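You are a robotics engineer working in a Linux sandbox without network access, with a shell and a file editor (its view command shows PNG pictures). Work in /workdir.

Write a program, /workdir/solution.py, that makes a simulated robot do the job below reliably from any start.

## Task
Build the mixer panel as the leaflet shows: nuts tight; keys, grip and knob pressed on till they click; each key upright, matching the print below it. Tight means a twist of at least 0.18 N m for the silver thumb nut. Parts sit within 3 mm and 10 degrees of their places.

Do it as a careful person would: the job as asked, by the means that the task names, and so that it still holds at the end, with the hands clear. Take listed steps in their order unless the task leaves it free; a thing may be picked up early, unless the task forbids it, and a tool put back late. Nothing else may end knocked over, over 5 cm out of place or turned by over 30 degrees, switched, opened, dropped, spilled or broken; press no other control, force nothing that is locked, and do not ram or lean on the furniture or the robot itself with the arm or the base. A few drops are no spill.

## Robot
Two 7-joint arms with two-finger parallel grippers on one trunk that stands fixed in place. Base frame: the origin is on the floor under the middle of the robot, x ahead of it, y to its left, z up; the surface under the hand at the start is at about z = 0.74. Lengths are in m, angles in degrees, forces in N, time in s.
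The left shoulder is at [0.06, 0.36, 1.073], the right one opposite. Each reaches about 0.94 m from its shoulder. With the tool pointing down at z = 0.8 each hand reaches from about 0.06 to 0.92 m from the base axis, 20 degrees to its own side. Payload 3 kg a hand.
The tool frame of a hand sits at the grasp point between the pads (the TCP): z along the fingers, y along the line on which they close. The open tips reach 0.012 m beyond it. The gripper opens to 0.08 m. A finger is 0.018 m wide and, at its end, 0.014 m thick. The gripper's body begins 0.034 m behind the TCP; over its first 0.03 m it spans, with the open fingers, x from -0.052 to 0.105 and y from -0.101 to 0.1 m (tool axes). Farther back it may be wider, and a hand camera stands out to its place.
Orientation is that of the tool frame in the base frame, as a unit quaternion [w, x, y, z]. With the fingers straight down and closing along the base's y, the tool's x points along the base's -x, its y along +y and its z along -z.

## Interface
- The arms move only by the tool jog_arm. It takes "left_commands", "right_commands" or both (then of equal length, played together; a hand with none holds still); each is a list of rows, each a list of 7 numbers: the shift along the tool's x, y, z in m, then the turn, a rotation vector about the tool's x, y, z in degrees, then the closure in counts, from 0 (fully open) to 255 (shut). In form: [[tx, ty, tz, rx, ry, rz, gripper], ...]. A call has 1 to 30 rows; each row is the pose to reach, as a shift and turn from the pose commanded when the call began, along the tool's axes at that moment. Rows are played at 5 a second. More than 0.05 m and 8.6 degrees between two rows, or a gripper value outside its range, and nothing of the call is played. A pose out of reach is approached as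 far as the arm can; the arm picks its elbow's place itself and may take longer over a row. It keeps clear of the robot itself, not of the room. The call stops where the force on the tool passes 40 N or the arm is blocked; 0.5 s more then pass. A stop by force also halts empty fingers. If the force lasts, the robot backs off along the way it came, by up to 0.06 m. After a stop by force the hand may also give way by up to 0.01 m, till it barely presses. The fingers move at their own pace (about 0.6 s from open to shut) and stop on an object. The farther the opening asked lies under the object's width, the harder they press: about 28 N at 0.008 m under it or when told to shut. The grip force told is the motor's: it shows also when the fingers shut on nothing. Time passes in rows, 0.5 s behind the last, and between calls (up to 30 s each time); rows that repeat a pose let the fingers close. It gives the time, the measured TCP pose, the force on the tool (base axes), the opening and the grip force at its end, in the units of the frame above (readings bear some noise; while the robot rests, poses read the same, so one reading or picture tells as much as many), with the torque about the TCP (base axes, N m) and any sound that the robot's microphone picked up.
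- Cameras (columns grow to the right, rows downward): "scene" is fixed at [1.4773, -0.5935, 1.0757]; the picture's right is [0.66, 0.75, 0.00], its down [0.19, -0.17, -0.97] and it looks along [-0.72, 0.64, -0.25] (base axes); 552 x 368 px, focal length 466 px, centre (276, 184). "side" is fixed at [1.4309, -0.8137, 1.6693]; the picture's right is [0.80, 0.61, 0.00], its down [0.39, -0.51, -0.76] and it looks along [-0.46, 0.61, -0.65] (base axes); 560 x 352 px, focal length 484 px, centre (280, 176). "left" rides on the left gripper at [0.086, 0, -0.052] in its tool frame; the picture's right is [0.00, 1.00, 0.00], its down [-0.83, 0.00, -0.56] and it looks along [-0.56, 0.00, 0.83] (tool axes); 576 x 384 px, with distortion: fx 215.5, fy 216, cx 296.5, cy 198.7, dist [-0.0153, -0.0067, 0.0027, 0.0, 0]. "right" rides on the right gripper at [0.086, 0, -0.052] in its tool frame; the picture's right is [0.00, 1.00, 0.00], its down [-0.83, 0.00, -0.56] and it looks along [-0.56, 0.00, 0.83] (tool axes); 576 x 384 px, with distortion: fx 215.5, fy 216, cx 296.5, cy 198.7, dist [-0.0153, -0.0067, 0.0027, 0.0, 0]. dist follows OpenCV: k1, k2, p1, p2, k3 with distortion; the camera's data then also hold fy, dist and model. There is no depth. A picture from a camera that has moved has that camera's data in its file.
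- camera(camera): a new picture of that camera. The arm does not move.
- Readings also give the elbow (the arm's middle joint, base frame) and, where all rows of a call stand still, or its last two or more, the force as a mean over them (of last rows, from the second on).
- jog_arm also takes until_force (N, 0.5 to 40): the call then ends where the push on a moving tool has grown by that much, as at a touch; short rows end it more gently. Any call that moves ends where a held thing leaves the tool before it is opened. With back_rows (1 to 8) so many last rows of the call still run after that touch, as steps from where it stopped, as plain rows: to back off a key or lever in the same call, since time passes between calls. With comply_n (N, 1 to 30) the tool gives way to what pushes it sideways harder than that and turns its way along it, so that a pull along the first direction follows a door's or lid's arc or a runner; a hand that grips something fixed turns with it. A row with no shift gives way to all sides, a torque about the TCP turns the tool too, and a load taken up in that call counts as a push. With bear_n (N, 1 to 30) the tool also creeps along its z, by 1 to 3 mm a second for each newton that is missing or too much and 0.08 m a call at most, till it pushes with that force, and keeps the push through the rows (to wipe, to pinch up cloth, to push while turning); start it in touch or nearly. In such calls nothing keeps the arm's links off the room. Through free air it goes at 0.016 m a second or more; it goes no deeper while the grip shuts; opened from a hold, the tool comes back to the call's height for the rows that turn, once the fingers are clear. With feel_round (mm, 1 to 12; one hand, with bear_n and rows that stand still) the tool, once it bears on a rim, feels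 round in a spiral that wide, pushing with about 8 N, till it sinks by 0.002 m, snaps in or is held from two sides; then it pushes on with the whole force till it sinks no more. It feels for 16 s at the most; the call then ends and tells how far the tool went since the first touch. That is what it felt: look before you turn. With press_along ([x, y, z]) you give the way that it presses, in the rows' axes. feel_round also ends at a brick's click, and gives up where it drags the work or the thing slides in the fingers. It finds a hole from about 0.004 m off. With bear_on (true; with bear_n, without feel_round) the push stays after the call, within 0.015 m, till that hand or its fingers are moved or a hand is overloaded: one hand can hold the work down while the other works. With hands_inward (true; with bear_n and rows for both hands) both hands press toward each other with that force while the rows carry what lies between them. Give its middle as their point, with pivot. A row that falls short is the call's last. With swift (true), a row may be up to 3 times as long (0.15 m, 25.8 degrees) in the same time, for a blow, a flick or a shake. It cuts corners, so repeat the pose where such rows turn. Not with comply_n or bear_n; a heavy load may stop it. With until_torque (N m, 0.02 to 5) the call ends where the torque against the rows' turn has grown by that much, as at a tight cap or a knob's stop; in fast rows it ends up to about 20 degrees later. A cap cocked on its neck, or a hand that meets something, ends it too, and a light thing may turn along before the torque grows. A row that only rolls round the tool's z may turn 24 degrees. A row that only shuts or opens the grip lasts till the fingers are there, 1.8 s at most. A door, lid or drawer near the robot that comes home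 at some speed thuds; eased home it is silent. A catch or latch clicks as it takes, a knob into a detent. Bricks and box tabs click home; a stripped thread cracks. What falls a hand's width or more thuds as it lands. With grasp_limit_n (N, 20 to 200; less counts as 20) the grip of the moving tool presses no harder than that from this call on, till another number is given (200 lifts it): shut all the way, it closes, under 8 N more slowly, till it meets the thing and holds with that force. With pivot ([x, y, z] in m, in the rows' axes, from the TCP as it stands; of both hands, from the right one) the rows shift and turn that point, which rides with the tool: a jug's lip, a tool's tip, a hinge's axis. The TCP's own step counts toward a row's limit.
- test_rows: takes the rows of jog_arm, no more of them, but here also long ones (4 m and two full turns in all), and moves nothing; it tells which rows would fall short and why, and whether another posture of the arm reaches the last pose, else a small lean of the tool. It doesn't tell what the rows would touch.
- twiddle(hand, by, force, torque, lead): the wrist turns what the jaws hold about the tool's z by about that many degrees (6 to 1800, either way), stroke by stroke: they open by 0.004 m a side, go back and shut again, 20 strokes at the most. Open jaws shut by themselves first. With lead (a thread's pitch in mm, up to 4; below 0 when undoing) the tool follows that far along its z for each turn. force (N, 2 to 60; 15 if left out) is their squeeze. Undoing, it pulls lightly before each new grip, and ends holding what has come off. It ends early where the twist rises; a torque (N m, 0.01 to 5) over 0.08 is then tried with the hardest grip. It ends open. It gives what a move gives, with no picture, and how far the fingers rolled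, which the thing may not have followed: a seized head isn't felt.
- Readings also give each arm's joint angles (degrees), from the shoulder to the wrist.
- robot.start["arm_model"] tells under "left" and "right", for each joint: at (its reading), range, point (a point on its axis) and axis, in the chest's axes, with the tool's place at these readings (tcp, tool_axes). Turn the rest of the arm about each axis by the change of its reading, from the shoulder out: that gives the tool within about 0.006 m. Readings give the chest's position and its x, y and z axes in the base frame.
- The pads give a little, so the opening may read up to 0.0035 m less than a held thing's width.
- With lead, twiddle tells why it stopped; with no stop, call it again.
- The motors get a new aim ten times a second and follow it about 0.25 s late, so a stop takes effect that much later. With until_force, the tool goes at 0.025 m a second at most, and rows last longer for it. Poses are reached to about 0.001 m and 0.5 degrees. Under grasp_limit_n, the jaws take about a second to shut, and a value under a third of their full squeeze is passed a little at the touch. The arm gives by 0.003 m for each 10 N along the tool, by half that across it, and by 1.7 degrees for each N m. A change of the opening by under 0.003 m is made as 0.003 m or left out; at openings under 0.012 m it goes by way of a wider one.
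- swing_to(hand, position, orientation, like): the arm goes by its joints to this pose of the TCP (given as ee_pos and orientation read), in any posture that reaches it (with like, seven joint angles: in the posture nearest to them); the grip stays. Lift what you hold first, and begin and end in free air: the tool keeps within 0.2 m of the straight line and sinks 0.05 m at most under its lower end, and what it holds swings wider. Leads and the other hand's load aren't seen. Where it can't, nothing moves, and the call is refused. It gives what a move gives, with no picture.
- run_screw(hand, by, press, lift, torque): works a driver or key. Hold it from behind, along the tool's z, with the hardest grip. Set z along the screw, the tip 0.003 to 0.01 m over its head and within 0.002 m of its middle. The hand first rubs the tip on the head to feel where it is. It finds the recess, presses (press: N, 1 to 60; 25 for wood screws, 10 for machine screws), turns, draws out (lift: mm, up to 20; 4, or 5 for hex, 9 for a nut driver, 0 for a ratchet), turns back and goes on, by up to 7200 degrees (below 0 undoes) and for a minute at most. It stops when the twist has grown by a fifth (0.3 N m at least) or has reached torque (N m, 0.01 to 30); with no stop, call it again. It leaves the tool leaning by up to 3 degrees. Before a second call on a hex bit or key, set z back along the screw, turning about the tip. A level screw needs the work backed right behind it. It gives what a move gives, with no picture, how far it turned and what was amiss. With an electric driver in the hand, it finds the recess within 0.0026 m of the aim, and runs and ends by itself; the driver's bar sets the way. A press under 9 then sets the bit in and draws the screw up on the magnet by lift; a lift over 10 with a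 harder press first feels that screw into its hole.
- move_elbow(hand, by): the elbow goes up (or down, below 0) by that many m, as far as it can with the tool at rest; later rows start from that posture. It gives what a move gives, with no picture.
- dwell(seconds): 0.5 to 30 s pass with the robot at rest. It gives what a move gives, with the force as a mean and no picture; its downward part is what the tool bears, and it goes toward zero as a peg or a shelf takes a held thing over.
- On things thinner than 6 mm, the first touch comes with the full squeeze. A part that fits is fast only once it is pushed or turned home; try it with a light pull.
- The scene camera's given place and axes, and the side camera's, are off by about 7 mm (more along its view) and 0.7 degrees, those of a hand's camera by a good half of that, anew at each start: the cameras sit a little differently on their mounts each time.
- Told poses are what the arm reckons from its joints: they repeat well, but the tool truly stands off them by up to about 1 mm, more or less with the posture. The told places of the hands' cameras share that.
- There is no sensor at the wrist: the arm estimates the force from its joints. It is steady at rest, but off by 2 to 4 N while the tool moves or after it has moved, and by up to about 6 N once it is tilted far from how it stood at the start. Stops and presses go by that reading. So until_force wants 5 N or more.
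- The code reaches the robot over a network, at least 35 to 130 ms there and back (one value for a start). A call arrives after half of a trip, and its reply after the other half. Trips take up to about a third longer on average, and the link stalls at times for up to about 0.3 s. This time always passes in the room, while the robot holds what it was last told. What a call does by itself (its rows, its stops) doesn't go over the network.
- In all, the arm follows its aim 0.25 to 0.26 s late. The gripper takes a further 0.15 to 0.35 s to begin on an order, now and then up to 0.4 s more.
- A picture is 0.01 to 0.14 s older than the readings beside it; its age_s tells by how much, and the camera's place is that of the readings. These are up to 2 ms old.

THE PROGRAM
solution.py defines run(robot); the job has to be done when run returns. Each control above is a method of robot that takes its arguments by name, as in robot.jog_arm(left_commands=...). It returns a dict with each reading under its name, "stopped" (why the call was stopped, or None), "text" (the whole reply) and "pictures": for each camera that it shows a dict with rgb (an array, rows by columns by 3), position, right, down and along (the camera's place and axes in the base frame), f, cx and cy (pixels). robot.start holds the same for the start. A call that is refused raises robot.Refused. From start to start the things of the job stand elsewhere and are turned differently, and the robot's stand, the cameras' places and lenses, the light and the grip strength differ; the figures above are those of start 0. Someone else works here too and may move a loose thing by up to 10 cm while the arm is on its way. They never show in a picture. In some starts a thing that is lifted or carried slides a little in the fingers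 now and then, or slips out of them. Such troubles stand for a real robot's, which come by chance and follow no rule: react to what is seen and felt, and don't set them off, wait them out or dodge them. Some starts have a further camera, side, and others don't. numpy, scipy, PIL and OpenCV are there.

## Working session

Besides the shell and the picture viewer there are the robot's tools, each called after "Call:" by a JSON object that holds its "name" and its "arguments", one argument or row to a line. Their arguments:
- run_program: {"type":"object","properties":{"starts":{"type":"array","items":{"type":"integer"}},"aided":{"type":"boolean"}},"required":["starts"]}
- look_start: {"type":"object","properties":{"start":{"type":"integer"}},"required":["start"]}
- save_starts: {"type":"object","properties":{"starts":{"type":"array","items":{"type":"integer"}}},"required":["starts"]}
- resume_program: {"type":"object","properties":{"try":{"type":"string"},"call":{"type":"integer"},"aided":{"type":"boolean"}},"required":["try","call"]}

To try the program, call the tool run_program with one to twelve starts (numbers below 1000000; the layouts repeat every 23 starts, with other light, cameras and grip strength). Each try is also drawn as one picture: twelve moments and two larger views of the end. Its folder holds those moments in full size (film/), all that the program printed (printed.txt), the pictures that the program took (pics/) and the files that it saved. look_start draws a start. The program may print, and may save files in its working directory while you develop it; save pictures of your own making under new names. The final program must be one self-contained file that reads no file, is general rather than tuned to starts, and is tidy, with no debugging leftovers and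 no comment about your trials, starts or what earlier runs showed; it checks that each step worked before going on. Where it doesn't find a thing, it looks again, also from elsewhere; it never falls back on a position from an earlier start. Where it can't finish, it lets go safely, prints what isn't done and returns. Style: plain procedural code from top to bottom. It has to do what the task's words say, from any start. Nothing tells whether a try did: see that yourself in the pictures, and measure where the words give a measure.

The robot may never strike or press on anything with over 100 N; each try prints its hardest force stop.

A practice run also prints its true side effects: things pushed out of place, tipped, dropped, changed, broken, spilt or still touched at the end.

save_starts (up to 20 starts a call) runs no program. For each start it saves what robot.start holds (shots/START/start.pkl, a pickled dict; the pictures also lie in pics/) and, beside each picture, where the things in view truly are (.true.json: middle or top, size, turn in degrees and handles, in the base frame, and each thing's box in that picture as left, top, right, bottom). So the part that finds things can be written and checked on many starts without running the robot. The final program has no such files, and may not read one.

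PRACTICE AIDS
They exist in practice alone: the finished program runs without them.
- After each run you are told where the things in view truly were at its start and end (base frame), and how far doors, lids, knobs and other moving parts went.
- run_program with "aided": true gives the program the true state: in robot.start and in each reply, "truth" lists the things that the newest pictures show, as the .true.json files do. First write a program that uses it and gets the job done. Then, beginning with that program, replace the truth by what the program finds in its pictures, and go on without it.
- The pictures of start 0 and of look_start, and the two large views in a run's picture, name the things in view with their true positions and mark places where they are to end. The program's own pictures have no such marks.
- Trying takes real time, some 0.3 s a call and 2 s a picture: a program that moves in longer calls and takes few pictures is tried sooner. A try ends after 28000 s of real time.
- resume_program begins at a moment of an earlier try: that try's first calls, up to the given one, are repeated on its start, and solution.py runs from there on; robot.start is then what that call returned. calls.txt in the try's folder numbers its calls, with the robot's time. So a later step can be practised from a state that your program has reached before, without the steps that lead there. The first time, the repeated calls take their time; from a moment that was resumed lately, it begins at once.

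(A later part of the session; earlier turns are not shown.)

```bash
cd /workdir; wc -l src/*.py; ls runs | tail -20
```

```text
   103 src/a_head.py
   111 src/b_camera.py
   261 src/c_large.py
   211 src/d_small.py
   116 src/e_room.py
   156 src/f_arm.py
   170 src/g_robot.py
   192 src/h_survey.py
   188 src/i_inspect.py
   182 src/j_carry.py
   459 src/k_shift.py
    55 src/l_fit.py
   182 src/m_small.py
   111 src/n_run.py
    22 src/survey_test.py
    74 src/z_dev.py
  2593 total
012_start1
012_start2
012_start5
012_start8
013_start12
013_start14
013_start2
013_start8
014_start2
015_start14
016_start14
017_start19
017_start6
017_start7
017_start9
018_start9
019_start10
019_start11
019_start14
019_start4
```

```bash
cd /workdir; cat src/a_head.py src/n_run.py src/m_small.py
```

```text
"""Builds the mixer panel: board, face plate, thumb nuts, keys, knob and fader grip.

Lengths are in m and angles in degrees. A pose is a 4 x 4 matrix in the base frame. The frame of a part
has its origin under the part's middle, x along its length and y toward its back.
"""
import itertools

import cv2
import numpy as np
from scipy import ndimage
from scipy.optimize import least_squares
from scipy.spatial import KDTree
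from scipy.spatial.transform import Rotation

TABLE = 0.74
HANDS = ("left", "right")

robot_state = {}    # the link, the latest readings, and per hand: its aim, its jaws and its camera's correction
world = {}          # what has been seen: the table, the fixtures, the large parts and the small parts


class Trouble(Exception):
    """A step did not go as it should."""


class NoWay(Trouble):
    """No way was found that keeps well clear of the fixtures."""


class Moved(Trouble):
    """Something is not where it was."""


# ---------------------------------------------------------------- poses

def pose_of(position, rotation=np.eye(3)):
    pose = np.eye(4)
    pose[:3, :3], pose[:3, 3] = rotation, position
    return pose


def turn(axis, degrees):
    c, s = np.cos(np.radians(degrees)), np.sin(np.radians(degrees))
    return np.array({"x": [[1, 0, 0], [0, c, -s], [0, s, c]], "y": [[c, 0, s], [0, 1, 0], [-s, 0, c]],
                     "z": [[c, -s, 0], [s, c, 0], [0, 0, 1]]}[axis], float)


def flat_pose(x, y, yaw, z=TABLE):
    return pose_of([x, y, z], turn("z", yaw))


def tool_pose(position, yaw, pitch=0.0):
    """Fingers down, the camera looking ahead along yaw. A positive pitch lifts the camera's side."""
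    return pose_of(position, turn("z", yaw) @ np.diag([-1.0, 1.0, -1.0]) @ turn("y", pitch))


def apply(pose, points):
    return np.asarray(points, float) @ pose[:3, :3].T + pose[:3, 3]


def inverse(pose):
    return pose_of(-pose[:3, :3].T @ pose[:3, 3], pose[:3, :3].T)


def shifted(pose, shift):
    return pose_of(pose[:3, 3] + shift, pose[:3, :3])


def raised(pose, height):
    return shifted(pose, [0, 0, height])


def nudged(pose, step):
    """The pose after a shift and a turn (a rotation vector, in radians) in its own axes."""
    return pose @ pose_of(step[:3], cv2.Rodrigues(np.array(step[3:6], float))[0])


def wrap(degrees, period=360.0):
    return (degrees + period / 2) % period - period / 2


def yaw_of(pose):
    return float(np.degrees(np.arctan2(-pose[0, 1], pose[1, 1])))


def tilt_of(pose):
    return float(np.degrees(np.arccos(min(1.0, abs(pose[2, 2])))))


def gap(first, second):
    """Distance and angle between two poses."""
    cosine = (np.trace(first[:3, :3].T @ second[:3, :3]) - 1) / 2
    return float(np.linalg.norm(first[:3, 3] - second[:3, 3])), float(np.degrees(np.arccos(np.clip(cosine, -1, 1))))


def unit(vector):
    return vector / (np.linalg.norm(vector, axis=-1, keepdims=True) + 1e-12)


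def heading(degrees):
    return np.array([np.cos(np.radians(degrees)), np.sin(np.radians(degrees)), 0.0])




# ---------------------------------------------------------------- getting over trouble

def free_hand(hand):
    """Put back what the hand still holds, and lift it clear."""
    arm = robot_state[hand]
    arm["aim"] = tcp(hand)
    part = next((part for part in world["parts"] if part.get("held") == hand), None)
    if part is not None and is_held(part):
        if arm["aim"][2, 3] < TABLE + 0.09:
            slide(hand, raised(arm["aim"], 0.03), 0.005)
        try:
            put_down(part, part["pose"])
        except Trouble:
            if is_held(part):
                raise
    if part is not None:
        if part["held"]:
            world.update({"lost at": tcp(hand)[:3, 3], "outdated": True, "check panel": part["kind"] in PIECES})
        part.update(held=None, exact=False)
        arm["load"] = None
    if arm["aim"][2, 3] < TABLE + 0.07:
        slide(hand, raised(arm["aim"], 0.04), 0.01)


def stray_on_panel(kept):
    """Where something lies on the panel that its last picture doesn't show; None if there is nothing."""
    view, layer = look_from(kept["view"]["hand"], kept["tool"]), top_layer()
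    level = layer["pose"][2, 3] + (0.006 if layer["kind"] == "chassis" else 0.002)
    rows, columns = np.indices(view["free"].shape)
    points = on_plane(view, np.dstack([columns, rows]), level).reshape(*rows.shape, 3)
    before = project(kept["view"], apply(kept["panel"] @ inverse(panel()), points))
    change = np.log((view["smooth"] + 15) / (lookup(kept["view"]["smooth"], before) + 15))
    half = np.array(HALF_SIZE["chassis"])
    inside = silhouette(view, apply(layer["pose"], corners((*-half, 0), (*half, 0.02)))) \
        & (view["free"] * lookup(kept["view"]["free"], before) > 0.99)
    change = np.abs(cv2.GaussianBlur(change - np.median(change[inside], 0), (0, 0), 1)).max(-1)
    labels, count = ndimage.label(ndimage.binary_closing((change > 0.15) & inside, iterations=3))
    if count:
        patch = ndimage.binary_fill_holes(labels == 1 + np.argmax(np.bincount(labels.ravel())[1:]))
        ground = on_plane(view, np.c_[columns[patch], rows[patch]], level + 0.009)[:, :2].astype(np.float32)
        (x, y), sides, _ = cv2.minAreaRect(1000 * ground)
        if 11 < min(sides) and max(sides) < 60 and within(*apply(inverse(panel()), [x / 1000, y / 1000, 0])[:2], (0, 0, *half)):
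            return flat_pose(x / 1000, y / 1000, 0, level)
    return None


def clear_panel():
    """Put a small part that has fallen on the panel on the table."""
    strike_off([part for part in world["parts"] if part["kind"] == "stray"])
    pose = stray_on_panel(panel_picture()) if panel_picture() else None
    if pose is not None:
        stray = {"name": "fallen part", "kind": "stray", "pose": pose, "exact": True, "fitted": False}
        world["parts"].append(stray)
        if not set_aside(stray, boxes_of([footprint_row("chassis", panel(), 0.012)]), prices_near(place_of(stray))):
            raise NoWay("a fallen part can't be taken off the panel")
        strike_off([stray])
    world["check panel"] = False


def attempt(step, *arguments):
    """Do a step; after trouble, free the hands, look where things are and try again."""
    world.update({"fixture margin": 0.005, "shunned": []})
    troubles = []
    while len(troubles) < 16 and not (troubles and troubles.count(troubles[-1]) >= 5):
        try:
            if world.get("check panel"):
                clear_panel()
            if world.get("outdated"):
                search()
            return step(*arguments)
        except Trouble as trouble:
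            print(trouble)
            troubles.append(str(trouble))
            world["outdated"] = world.get("outdated") or isinstance(trouble, Moved) or len(troubles) % 2 == 0
            if isinstance(trouble, NoWay):
                world.update({"fixture margin": max(-0.005, world["fixture margin"] - 0.005), "margins": {}})
            for hand in HANDS:
                free_hand(hand)
    raise Trouble("giving up")


# ---------------------------------------------------------------- the job

def place_chassis():
    chassis = part_named("chassis")
    inspect_panel()
    if not world.get("front known"):
        find_front(chassis)
    bring_chassis()


def run(robot):
    steps = [("calibrating the cameras", survey), ("placing the chassis", place_chassis)]
    steps += [(f"fitting the {name}", fit_flat, name) for name in ("board", "plate")]
    steps += [(f"tightening nut {number}", screw_on, stud) for number, stud in enumerate(STUDS, 1)]
    steps += [(f"pressing on a {kind} part", press_on, kind) for kind in COUNTS if kind != "nut" for _ in range(COUNTS[kind])]
    connect(robot)
    try:
        while steps:
            attempt(*steps[0][1:])
            steps.pop(0)
    except (Trouble, robot.Refused) as trouble:
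        print(f"{trouble}. Not done: {', '.join(step[0] for step in steps)}.")
    for hand in HANDS:
        try:
            free_hand(hand)
            travel(hand, resting_pose(hand), make_room=False)
        except (Trouble, robot.Refused) as trouble:
            print(trouble)


# ---------------------------------------------------------------- fitting the small parts

# Above the table: the top of the peg that a part goes on, and the part's underside when it is home.
PEG_TOP = {**dict.fromkeys(KEYS, 0.0375), "nut": STUD_TOP, "knob": 0.0425, "grip": 0.0645}
HOME = {**dict.fromkeys(KEYS, 0.028), "nut": 0.029, "knob": 0.028, "grip": 0.051}
NUT_TORQUE, THREAD_PITCH = 0.25, 1.0


def next_part(kind):
    """The loose part of this kind that lies nearest to the panel, seen from close by."""
    def nearest():
        for part in sorted(loose_parts(), key=lambda part: np.linalg.norm(place_of(part) - panel()[:3, 3])):
            likely = part["kind"] == kind or (part["kind"], kind) == ("nut", "white")
            if likely and confirm(part) and part["kind"] == kind:
                return part
        return None
    part = nearest()
    if part is None:
        search()
        part = nearest()
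    for view in closer_looks(world.get("lost at", panel()[:3, 3])) if part is None else ():
        list_small([view], anew=False)
        part = nearest()
        if part is not None:
            break
    if part is None:
        raise Trouble(f"no {kind} part is in sight")
    if kind != "grip":
        set_upright(part)
    return part


def stand_up(part, zone, prices, then=None):
    """Roll a part a step toward standing on its foot, or else lay it where that can be done."""
    kind = part["kind"]
    roll = ROLLS[kind][roll_of(part["pose"])]

    def can_be_rolled(pose):
        return plan_carry(part, pose, [resting(kind, *middle_of(kind, pose)[:2], yaw, roll) for yaw in range(0, 360, 30)])
    return then and set_aside(part, zone, prices, then, roll) or set_aside(part, zone, prices, None, roll) \
        or set_aside(part, zone, prices, can_be_rolled) or set_aside(part, zone, prices)


def set_upright(part):
    """Right a small part that has fallen over."""
    zone = boxes_of([footprint_row("chassis", panel(), 0.012)])
    for _ in range(10):
        if not confirm(part):
            raise Moved(f"a {part['kind']} part is not where it was")
        if is_upright(part["pose"]):
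            return
        if not (stand_up(part, zone, prices_near(place_of(part))) or make_room_round(part, zone)):
            break
    raise NoWay(f"a {part['kind']} part can't be set upright")


def clear_common_ground(part, zone):
    """Move other parts off the best place for passing one over. Tells whether there were any."""
    spots = common_ground()
    if not len(spots):
        return False
    merits = np.minimum(distances(spots, zone).min(1) - 0.025, np.minimum(*(cell_values(work_margin(hand), spots) for hand in HANDS)))
    place = boxes_of([box_row(flat_pose(*spots[np.argmax(merits)][:2], 0), (0, 0, 0.025, 0.025, 0.02), 0)])
    others = [other for other in in_the_way(place) if other is not part]
    return any(not confirm(other) or set_aside(other, boxes_of(zone, place), prices_near(place_of(other))) for other in others)


def plan_small(part, target):
    """A plan to carry a small part to its place; it is stood up, turned or passed over first where it has to be."""
    kind, zone = part["kind"], boxes_of([footprint_row("chassis", panel(), 0.012)])
    for _ in range(7):
        if not confirm(part):
            raise Moved(f"the {part['name']} is not where it was")
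        putting = workable(part, ways_to_hold(kind, target, True), "target", twins(kind, target))
        if not putting:
            nearby = boxes_of([box_row(target, (0, 0, 0.07, 0.07, 0), 0)])
            if not in_the_way(nearby):
                break
            clear_out(nearby, zone)
            continue
        upright, place = is_upright(part["pose"]), place_of(part)
        plan = best_way(part, putting, "source", twins(kind, part["pose"])) if upright else None
        if plan is not None and plan["cost"] < putting[0]["cost"] + 4:
            return plan
        first, last = min(HANDS, key=lambda hand: stretch(hand, place)), putting[0]["hand"]

        def then(pose):
            after = best_way(part, putting, "source", twins(kind, flat_pose(*pose[:2, 3], yaw_of(pose))))
            return after is not None and (plan is None or after["cost"] < plan["cost"] - 1)
        if upright and set_aside(part, zone, prices_near(place, (first, last)), then):
            continue
        if plan is not None:
            return plan
        if not (upright and first != last and clear_common_ground(part, zone)
                or (set_aside(part, zone, prices_near(place, (first,))) if upright else stand_up(part, zone, prices_near(place, (first,)), then))
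                or make_room_round(part, zone)):
            break
    raise NoWay(f"no hand can bring the {part['name']} to its place")


def bring_over(part, place):
    """Take a small part and hold it right over its peg. Gives the tool's pose for when the part is home."""
    kind = part["kind"]
    plan = plan_small(part, seat(*place, HOME[kind]))
    hand, relative, hover = plan["hand"], inverse(panel()) @ plan["target"], PEG_TOP[kind] - HOME[kind] + 0.006
    if kind == "nut":
        inspect_panel([hand], plan["target"] @ plan["hold"])
    take(part, plan)
    travel(hand, raised(panel() @ relative @ plan["hold"], hover))
    if kind != "nut":
        measure_panel(look(hand))
    tool = panel() @ relative @ inverse(part["in_hand"])
    if gap(tcp(hand), raised(tool, hover))[0] > 0.005:
        travel(hand, raised(tool, hover))
    slide(hand, raised(tool, hover))
    settle(hand, raised(tool, hover))
    check_held(part)
    return tool


def press_on(kind):
    """Put a key, the knob or the grip on its peg and press it till it clicks."""
    bring_chassis()
    part = next_part(kind)
    tool = bring_over(part, PLACES[part["name"]])
    hand = part["held"]
    above = lower(hand, tool, 0.004)
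    check_held(part)
    home = clicked(robot_state["reply"]) or bear_down(hand, 28, 3 if above > 0.005 else None)
    if not home:
        raise Trouble(f"the {part['name']} does not click")
    let_go(part)
    part.update(fitted=True, pose=tool @ part["in_hand"])


def put_nut_on(stud):
    """Slip a nut over a stud, down to the thread."""
    nut = next_part("nut")
    tool = bring_over(nut, stud)
    hand = nut["held"]
    if lower(hand, tool, 0.0) > 0.0095 and is_held(nut):
        bear_down(hand, 8, 3)
    check_held(nut)
    above = tcp(hand)[2, 3] - tool[2, 3]
    if above > 0.0095:
        raise Trouble("the nut does not go over its stud")
    let_go(nut)
    nut.update(fitted=True, pose=seat(*stud, HOME["nut"] + above))


def screw_on(stud):
    """Put a nut on a stud and turn it tight."""
    bring_chassis()
    if nut_on(stud) is None:
        put_nut_on(stud)
    nut, opening = nut_on(stud), 2 * NUT_RADIUS + 0.012
    boxes, choices = obstacles(nut), []
    for hand, yaw in itertools.product(HANDS, range(0, 360, 20)):
        tools = [tool_pose(apply(nut["pose"], [0, 0, 0.019]), yaw + swing) for swing in range(-120, 121, 30)]
        if posture(hand, tools[4]):
            room = min(clearance(hand, raised(tool, -0.006), opening, boxes) for tool in tools if posture(hand, raised(tool, -0.006)))
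            choices.append((posture(hand, tools[4])["strain"] + effort(hand, tools[4]) / 3 - 1000 * min(room, 0.002), hand, tools[4]))
    if not choices:
        raise NoWay("no hand can turn the nut")
    _, hand, tool = min(choices, key=lambda choice: choice[0])
    travel(hand, raised(tool, 0.025), opening)
    if slide(hand, tool, 0.005, until_force=14)["stopped"]:
        raise Moved("something is in the way at the nut")
    settle(hand, tool)
    for _ in range(8):
        reply = note(robot_state["robot"].twiddle(hand=hand, by=1080, force=15, torque=NUT_TORQUE, lead=THREAD_PITCH))
        if reply["stopped"] or tcp(hand)[2, 3] < TABLE + HOME["nut"] + 0.016:
            break
    nut["pose"] = raised(nut["pose"], tcp(hand)[2, 3] - tool[2, 3])
    robot_state[hand]["aim"] = tcp(hand)
    slide(hand, raised(tcp(hand), 0.04), 0.012, opening)
    if "torque" not in str(reply["stopped"]):
        nut.update(fitted="nothing" not in str(reply["stopped"]), exact=False)
        raise Moved("the nut does not come tight")
    nut["tight"] = True
```

```bash
cd /workdir; cat src/d_small.py src/i_inspect.py
```

```text
# ---------------------------------------------------------------- the small parts

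COUNTS = {"nut": 4, "red": 4, "green": 4, "yellow": 1, "white": 1, "knob": 1, "grip": 1}
KEYS = ("red", "green", "yellow", "white")
KEY_HALF, KEY_TOP = 0.009, 0.016
NUT_RADIUS, NUT_TOP = 0.013, 0.017
KNOB_RADIUS, KNOB_TOP = 0.01, 0.02
BAR_HALF, BAR_RADIUS, BAR_HEIGHT = 0.022, 0.008, 0.02


def barrel(radius, low, high):
    return np.vstack([circle(0, 0, radius, z, 20)[:, :3] for z in (low, high)])


# The convex pieces of each kind, standing as on the panel. A stray is any part that has fallen on the panel.
PIECES = {**{kind: [corners((-KEY_HALF, -KEY_HALF, 0), (KEY_HALF, KEY_HALF, KEY_TOP))] for kind in KEYS},
          "nut": [barrel(NUT_RADIUS, 0.006, NUT_TOP), barrel(0.007, 0, 0.006)],
          "knob": [barrel(KNOB_RADIUS, 0, KNOB_TOP)], "stray": [barrel(NUT_RADIUS, 0, KEY_TOP)],
          "grip": [barrel(BAR_RADIUS, -BAR_HALF, BAR_HALF)[:, [2, 0, 1]] + [0, 0, BAR_HEIGHT],
                   corners((-0.009, -0.0075, 0), (0.009, 0.0075, BAR_HEIGHT))]}
# How a part can lie on the table, as its roll about its own x; for each, the roll at which to let it go to right it.
ROLLS = {**dict.fromkeys(KEYS + ("knob",), {0: 0, 90: 22, 180: 112}),
         "nut": {0: 0, 45: 0, 90: 45, 180: 107}, "grip": {0: 0, 90: 10}}


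def roll_of(pose):
    return round(np.degrees(np.arccos(np.clip(pose[2, 2], -1, 1))))


def is_upright(pose):
    return roll_of(pose) < 25


def is_lying(pose):
    return 25 <= roll_of(pose) < 155


def outline_of(kind, pose):
    """The pieces of a part that stand out in a picture. The flanks of a standing nut mirror the table."""
    if kind != "nut" or is_lying(pose):
        return PIECES[kind]
    head, collar = PIECES[kind]
    return [head[20:]] if is_upright(pose) else [np.vstack([head[:20], collar[:20]])]


def likeness(view, kind):
    """Per pixel, from 0 to 1, how much it looks like a part of this kind."""
    red, green, light = np.moveaxis(view["tint"], -1, 0)

    def ramp(values, low, high):
        return np.clip((values - low) / (high - low), 0, 1)
    neutral = ramp(red, 0.08, 0.26) * ramp(red, 0.85, 0.7) * ramp(np.abs(green - 0.45 * red), 0.16, 0.1)
    if kind == "red":
        return ramp(red - 1.5 * green, 0.25, 0.75)
    if kind == "green":
        return ramp(green - 0.5 * red, 0.1, 0.36) * ramp(red, 0.95, 0.75)
    if kind == "yellow":
        return ramp(red, 0.55, 1.05) * ramp(green - 0.45 * red, 0.0, 0.15)
    if kind == "knob":
        return ramp(-red, 0.1, 0.4)
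    if kind == "grip":
        return np.maximum(neutral * ramp(light, 0.25, 0.1), ramp(light, -0.85, -1.15) * ramp(red, -0.3, -0.15))
    return neutral * ramp(light, -0.55, -0.25)


def drawn(view, pieces, pose, pixels, grow=0.0):
    """How far these pixels lie in the picture of a body, from 0 to 1."""
    depth = np.full(len(pixels), -np.inf)
    for piece in pieces:
        hull = cv2.convexHull(project(view, apply(pose, piece)).astype(np.float32), returnPoints=False)[:, 0]
        ends = project(view, apply(pose, piece[hull]))
        inward = unit(np.roll(ends, -1, 0) - ends) @ [[0, 1], [-1, 0]]
        depth = np.maximum(depth, (pixels @ inward.T - (ends * inward).sum(1)).min(1))
    return np.clip(0.5 + (depth + grow) / 2.5, 0, 1)


def filled(alike, near, convex):
    """The likeness of the largest patch nearby alone, with its legend or hole filled in."""
    labels, count = ndimage.label(cv2.morphologyEx((near & (alike > 0.5)).astype(np.uint8), cv2.MORPH_CLOSE, np.ones((3, 3))))
    if not count:
        return alike
    patch = (labels == 1 + np.argmax(np.bincount(labels.ravel())[1:])).astype(np.uint8)
    if convex:
        cv2.fillConvexPoly(patch, cv2.convexHull(cv2.findNonZero(patch)), 1)
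    patch = ndimage.binary_fill_holes(patch).astype(np.uint8)
    return np.maximum(alike * cv2.dilate(patch, np.ones((5, 5))), cv2.erode(patch, np.ones((3, 3))))


def fit_outline(view, kind, pose, free=True):
    """Slide and turn a part on its level till it covers its picture. Gives the pose and the overlap, 0 to 1."""
    if kind not in view["likeness"]:
        view["likeness"][kind] = likeness(view, kind)
    pieces, middle, shares = outline_of(kind, pose), pose_of(middle_of(kind, pose)), np.zeros(3)

    def moved(x, y, yaw):
        return middle @ flat_pose(0.005 * x * free, 0.005 * y * free, 29 * yaw * free, 0) @ inverse(middle) @ pose
    for margin in (8, 4) if free else (6,):
        near = np.any([silhouette(view, apply(moved(*shares), piece), margin) for piece in pieces], 0)
        rows, columns = np.nonzero(near & (view["free"] > 0))
        if len(rows) < 30:
            return pose, 0.0
        pixels, seen = np.c_[columns, rows].astype(float), filled(view["likeness"][kind], near, len(pieces) == 1)[rows, columns]
        fit = least_squares(lambda v: np.r_[drawn(view, pieces, moved(*v[1:]), pixels, v[0]) - seen, 2 * v[0], 0.3 * v[1:]],
                            np.r_[0, shares], x_scale=0.3, max_nfev=25 if free else 1, xtol=1e-3, ftol=1e-4)
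        shares = fit.x[1:]
    model = drawn(view, pieces, moved(*shares), pixels, fit.x[0])
    return moved(*shares), float(np.minimum(model, seen).sum() / (np.maximum(model, seen).sum() + 1e-6))


def resting(kind, x, y, yaw, roll=0.0, level=TABLE):
    """A part that rests on a level with its middle over x, y."""
    rolled = pose_of(np.zeros(3), turn("x", roll))
    return flat_pose(x, y, yaw, level) @ shifted(rolled, -np.append(middle_of(kind, rolled)[:2], bottom_of(kind, rolled)))


def middle_of(kind, pose):
    points = np.vstack(PIECES[kind])
    return apply(pose, (points.min(0) + points.max(0)) / 2)


def bottom_of(kind, pose):
    return apply(pose, np.vstack(PIECES[kind]))[:, 2].min()


def axis_yaw(pose):
    """The direction of a part's own x."""
    return float(np.degrees(np.arctan2(pose[1, 0], pose[0, 0])))


def fit_resting(view, kind, place, roll, level=TABLE):
    """The pose of a part that rests about there with this roll, and its overlap."""
    if kind in KEYS:
        yaws = (0, 30, 60)
    else:
        yaws = range(0, 180 if kind == "knob" or roll == 0 else 360, 45) if roll % 180 or kind == "grip" else (0,)
    return max((fit_outline(view, kind, resting(kind, *place[:2], yaw, roll, level)) for yaw in yaws), key=lambda fit: fit[1])


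def ways_to_lie(view, kind, place):
    """The poses in which a part may lie about there, going by its outline alone."""
    fits = []
    for roll in ROLLS[kind]:
        fits.append(fit_resting(view, kind, place, roll))
        pose, overlap = fits[-1]
        if roll % 180 and overlap > 0.6:
            fits += [fit_outline(view, kind, resting(kind, *middle_of(kind, pose)[:2], axis_yaw(pose) + yaw, roll))
                     for yaw in ((90, 180, 270) if kind in KEYS or kind == "knob" else (180,))]
    return [pose for pose, overlap in fits if overlap > max(0.7, max(fit[1] for fit in fits) - 0.14)]


# The strokes of the legends, in mm on the key's top; a word counts as one faint stroke.
UNDERLINE = [(-4, -6.4), (4, -6.4)]
DIGITS = {"1": [(-2.7, 4.3), (0.3, 6), (0.3, -3.6), (-2.8, -3.6), (3.2, -3.6)],
          "2": [(-2.8, 3.8), (-2, 5.5), (0, 6), (2, 5.5), (2.6, 3.6), (1.5, 1.5), (-1.8, -1.3), (-2.9, -3.6), (3.2, -3.6)],
          "3": [(-2.8, 4), (-1.8, 5.7), (0, 6), (2, 5.4), (2.4, 3.6), (1.4, 1.9), (-0.8, 1.3), (1.6, 0.8), (2.7, -1.2),
                (2, -3.2), (0, -3.8), (-2, -3.3), (-3, -1.8)],
          "4": [(1.6, -4), (1.6, 6), (1, 6), (-3.6, -1.4), (3.7, -1.4)]}
WORD = [(-5, 1.3), (5, 1.3)]


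def sketch(*strokes):
    """A blurred picture, 15 mm square, of strokes given with their widths and strengths."""
    canvas = np.zeros((150, 150), np.float32)
    for points, width, strength in strokes:
        cv2.polylines(canvas, [(np.array(points) * [10, -10] + 75).astype(np.int32)], False, strength, int(width * 10))
    return cv2.GaussianBlur(cv2.resize(canvas, (30, 30), interpolation=cv2.INTER_AREA), (0, 0), 1.0)


LEGENDS = {**{kind: {f"{kind} {digit}": sketch((UNDERLINE, 1.3, 1), (stroke, 1.7, 1)) for digit, stroke in DIGITS.items()}
              for kind in ("red", "green")},
           **{kind: {kind: sketch((UNDERLINE, 1.3, 1), (WORD, 4.2, 0.4))} for kind in ("yellow", "white")}}
HOLE = sketch(([(0, 0), (0, 0)], 7, 1))


def face_picture(view, pose, z):
    """A part's face at its own height z, 17 mm square, in logarithms of red, green and blue."""
    steps = np.arange(-16.5, 17) * 0.0005
    x, y = np.meshgrid(steps, -steps)
    return np.log(lookup(view["smooth"], project(view, apply(pose, np.stack([x, y, np.full_like(x, z)], -1)))) + 8)


def match(ink, drawing):
    """How well a face's ink matches a drawing, 1 at the most; faint ink counts for little."""
    ink = np.ascontiguousarray(ink, np.float32)
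    return float(cv2.matchTemplate(ink, drawing, cv2.TM_CCOEFF_NORMED).max() * min(1.0, ink[3:-3, 3:-3].std() / 0.05))


def read_legend(view, kind, pose):
    """What a key's top shows: its name, its pose with the legend upright, and how well that matches."""
    readings = []
    for quarter in range(4):
        turned = pose @ flat_pose(0, 0, 90 * quarter, 0)
        top = face_picture(view, turned, KEY_TOP)
        ink = np.exp(top[..., 2] - top[..., 2].mean()) if kind in ("red", "green") else -top[..., 0]
        readings += [(name, turned, match(ink, legend)) for name, legend in LEGENDS[kind].items()]
    return max(readings, key=lambda entry: entry[2])


def face_evidence(view, kind, pose):
    """How far the top or the underside, where one is in sight, looks as it should: from about -0.5 to 0.5."""
    facing = unit(view["camera"][:3, 3] - middle_of(kind, pose)) @ pose[:3, 2]
    weight = np.clip((abs(facing) - 0.35) / 0.25, 0, 1)
    if not weight or kind == "grip":
        return 0.0
    if facing > 0 and kind in KEYS:
        return weight * (max(0.0, read_legend(view, kind, pose)[2]) - 0.42)
    height = np.vstack(PIECES[kind])[:, 2].max() if facing > 0 else 0.0
    hole = max(0.0, match(-face_picture(view, pose, height).max(-1), HOLE)) - 0.42
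    return weight * (min(0.05, -hole) if facing > 0 and kind == "knob" else hole)


# ---------------------------------------------------------------- looking at one part

def place_in(view, part):
    """Where the patch lies that may be this small part."""
    allowed = (view["free"] > 0) & ~hidden_by(view, covered_boxes(), 0)
    places = [place for place, _, _ in patches(view, part["kind"], allowed)
              if np.linalg.norm((place - place_of(part))[:2]) < 0.025]
    return min(places or [place_of(part)], key=lambda place: np.linalg.norm(place - place_of(part)))


def measure_small(view, part):
    """Enter the exact pose of a small part of which it is known how it lies."""
    kind, known, place = part["kind"], part["pose"], place_in(view, part)
    if is_lying(known):
        pose, overlap = fit_outline(view, kind, resting(kind, *place[:2], axis_yaw(known), roll_of(known)))
        sound = gap(pose, known)[1] < 25
    else:
        pose, overlap = fit_resting(view, kind, place, roll_of(known))
        sound = face_evidence(view, kind, pose) > -0.1
        if kind in KEYS and is_upright(pose):
            part["name"], pose, legible = read_legend(view, kind, pose)
            sound = legible > 0.55
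    part["exact"] = bool(sound and overlap > 0.75)
    if not part["exact"]:
        raise Moved(f"a {kind} part is not where it was")
    part["pose"] = pose


def measure_large(view, part):
    """Enter the exact pose of a large part. The board or the plate may have fallen and lie askew."""
    model = EDGES[part["kind"]]
    guesses = [spot_near([view], part), part["pose"]]
    fits = [fit_edges([view], model, flat_pose(*guess[:2, 3], yaw_of(guess)), (12, 8, 5, 3, 2, 1.5)) for guess in guesses]
    pose = fits[int(fits[1][1] > fits[0][1] + 0.1)][0]
    afloat, share, _ = fit_edges([view], model, pose, (3, 2, 1.5), (0, 1, 2, 5))
    if abs(afloat[2, 3] - pose[2, 3]) > 0.003:
        share = 0.0
    if share < 0.7 and part["kind"] != "chassis":
        guesses = [part["pose"]] + [nudged(rough, np.r_[0, 0, 0, lean, 0])
                                    for rough in (spot_near([view], part, TABLE + height) for height in (0.012, 0.03, 0.045))
                                    for lean in ((0, 0), (0.2, 0), (-0.2, 0), (0, 0.12), (0, -0.12))]
        askew, met, _ = max((fit_edges([view], model, guess, (20, 14, 10, 7, 5, 3, 2, 1.5), range(6)) for guess in guesses),
                            key=lambda fit: fit[1])
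        if met > share + 0.1 and is_askew(askew):
            pose, share = askew, met
    if share < 0.55:
        part["exact"] = False
        raise Moved(f"the {part['name']} is not where it was")
    part.update(pose=pose, exact=True)


def is_askew(pose):
    return pose[2, 3] > TABLE + 0.003 or tilt_of(pose) > 1.5


def measure_panel(view):
    """Enter where the panel stands, by the edges of its top layer."""
    layer = top_layer()
    if layer["kind"] == "chassis":
        return measure_large(view, layer)
    standing = np.array([row for part in world["parts"] if part["fitted"] for row in part_rows(part)])
    hidden = hidden_by(view, standing, 2, layer["pose"][2, 3] + 0.004)
    if robot_state[view["hand"]]["load"] is not None:
        hidden |= silhouette(view, apply(view["tool"], robot_state[view["hand"]]["load"]), 6)
    open_view = {**view, "free": view["free"] * ~hidden}
    for guess, least, reach in ((lambda: layer["pose"], 0.0, 0.003), (lambda: layer["pose"], 0.15, 0.03),
                                (lambda: spot_near([view], layer), 0.15, 0.2)):
        pose, share, _ = fit_edges([open_view], EDGES[layer["kind"]], guess(), (10, 6, 3, 2, 1.5), (0, 1, 2, 5), 0.002, least)
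        if share > 0.5 and abs(pose[2, 3] - layer["pose"][2, 3]) < 0.003 and gap(pose, layer["pose"])[0] < reach:
            return move_panel(pose)
    raise Moved("the panel is not where it was")


def best_vantage(part, hands=HANDS, near=None):
    """A hand and a tool pose for a close look at a part, best near a given pose of the tool."""
    small = part["kind"] in PIECES
    points = apply(part["pose"], np.vstack(PIECES[part["kind"]]) if small else EDGES[part["kind"]][::4, :3])
    for distances in ((0.125,), (0.17, 0.22)) if small else ((0.15, 0.21), (0.28,)):
        choices = [(slant / 15 + strain + 8 * (1 - in_picture(hand, tool, points))
                    + (effort(hand, tool) if near is None else 2 * effort(hand, tool, near)), hand, tool)
                   for hand in hands for tool, slant, strain in vantage_points(hand, place_of(part), distances)]
        if choices:
            return min(choices, key=lambda choice: choice[0])[1:]
    raise NoWay(f"no hand gets a look at the {part['name'] or part['kind']}")


def inspect(part, hands=HANDS, near=None):
    (measure_small if part["kind"] in PIECES else measure_large)(look_from(*best_vantage(part, hands, near)), part)


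def inspect_panel(hands=HANDS, near=None):
    """Measure the panel, and keep its picture to tell later whether something has fallen on it."""
    hand, tool = best_vantage(top_layer(), hands, near)
    view = look_from(hand, tool)
    measure_panel(view)
    world["panel picture"] = {"view": view, "tool": tool, "panel": panel(), "fitted": fitted_count()}


def fitted_count():
    return sum(part["fitted"] + part.get("tight", 0) for part in world["parts"])


def panel_picture():
    """The last picture of the panel, if the panel is still as it shows."""
    kept = world.get("panel picture")
    return kept if kept and kept["fitted"] == fitted_count() and gap(kept["panel"], panel())[0] < 0.003 else None


def side_look(kind, pose, views):
    """A slanted view of a small part from a new side, of an end face if it is lying; None if there is none."""
    place, choices = middle_of(kind, pose), []
    known = np.array([unit(view["camera"][:3, 3] - place) for view in views])
    for hand in HANDS:
        for tool, _, strain in vantage_points(hand, place, (0.125,)):
            sight = unit((tool @ NOMINAL_MOUNT)[:3, 3] - place)
            facing = min(0.8, abs(sight[:2] @ unit(pose[:2, 2]))) if is_lying(pose) else min(0.6, np.hypot(*sight[:2]))
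            if np.linalg.norm(known - sight, axis=1).min() > 0.4 and facing > 0.4:
                choices.append((strain + effort(hand, tool) / 2 - 20 * facing, hand, tool))
    return look_from(*min(choices, key=lambda choice: choice[0])[1:]) if choices else None


def examine(part):
    """Find what a small part is and how it lies: from above and, while that is in doubt, from the side."""
    views = [look_from(*best_vantage(part))]
    place = place_in(views[0], part)
    kinds = ("nut", "white") if part["kind"] in ("nut", "white") else (part["kind"],)
    guesses = [[0.06 * is_upright(pose), kind, pose] for kind in kinds for pose in ways_to_lie(views[0], kind, place)]
    while guesses and views[-1] is not None:
        for guess in guesses:
            guess[0] += 2 * fit_outline(views[-1], *guess[1:], free=False)[1] + face_evidence(views[-1], *guess[1:])
        guesses.sort(key=lambda guess: -guess[0])
        if len(views) == 5 or len(guesses) == 1 or guesses[0][0] - guesses[1][0] > 0.24:
            break
        views.append(side_look(*guesses[0][1:], views))
    if not guesses:
        raise Moved(f"a {part['kind']} part is not where it was")
    _, kind, pose = guesses[0]
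    part.update(kind=kind, name=kind, pose=pose)
    measure_small(views[0], part)


def confirm(part):
    """Look at a small part from close by, unless that is done. One that isn't there is struck off the list."""
    try:
        if not part["exact"]:
            examine(part)
    except Moved:
        strike_off([part])
    return part["exact"]


def find_front(chassis):
    """Turn the chassis' frame so that the orange stripe is on its front wall."""
    along = np.linspace(-0.12, 0.12, 25)
    walls = [apply(chassis["pose"], np.c_[along, np.full(25, 0.075 * side), np.full(25, 0.006)]) for side in (-1, 1)]
    choices = []
    for hand, (number, wall) in itertools.product(HANDS, enumerate(walls)):
        outward = chassis["pose"][:3, 1] * (2 * number - 1)
        for target in (wall[5], wall[19]):
            for tool, _, strain in vantage_points(hand, target, (0.17, 0.26)):
                facing = unit((tool @ NOMINAL_MOUNT)[:3, 3] - target) @ outward
                if facing > 0.3:
                    choices.append((strain + effort(hand, tool) - 5 * min(facing, 0.6) - 4 * in_picture(hand, tool, wall),
                                    hand, number, tool))
    bare = [0, 0]
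    while choices:
        _, hand, number, tool = min(choices, key=lambda choice: choice[0])
        view = look_from(hand, tool)
        strip = np.stack([walls[number] + [0, 0, z] for z in np.arange(-0.008, 0.018, 0.001)])
        tint = lookup(view["tint"], project(view, strip))
        in_sight = lookup(view["free"], project(view, strip)).min(0) > 0.99
        orange = ((tint[..., 0] > 0.9) & (tint[..., 1] < 0.7 * tint[..., 0])).any(0)[in_sight]
        dark = (np.median(tint[10:20, :, 2], 0) < -0.2)[in_sight]
        bare[number] += in_sight.sum() > 10 and dark.mean() > 0.7 and orange.mean() < 0.2
        if in_sight.sum() > 6 and orange.mean() > 0.6:
            front = number
        elif bare[number] >= 2 or bare[number] and all(choice[2] == number for choice in choices):
            front = 1 - number
        else:
            others = [choice for choice in choices if choice[2] != number]
            choices = others + [(cost + 3, *rest) for cost, *rest in choices if rest[1] == number and gap(rest[2], tool)[1] > 30]
            continue
        chassis["pose"] = chassis["pose"] @ flat_pose(0, 0, 180 * front, 0)
        world["front known"] = True
        return
    raise Trouble("the chassis' front can't be told")
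```

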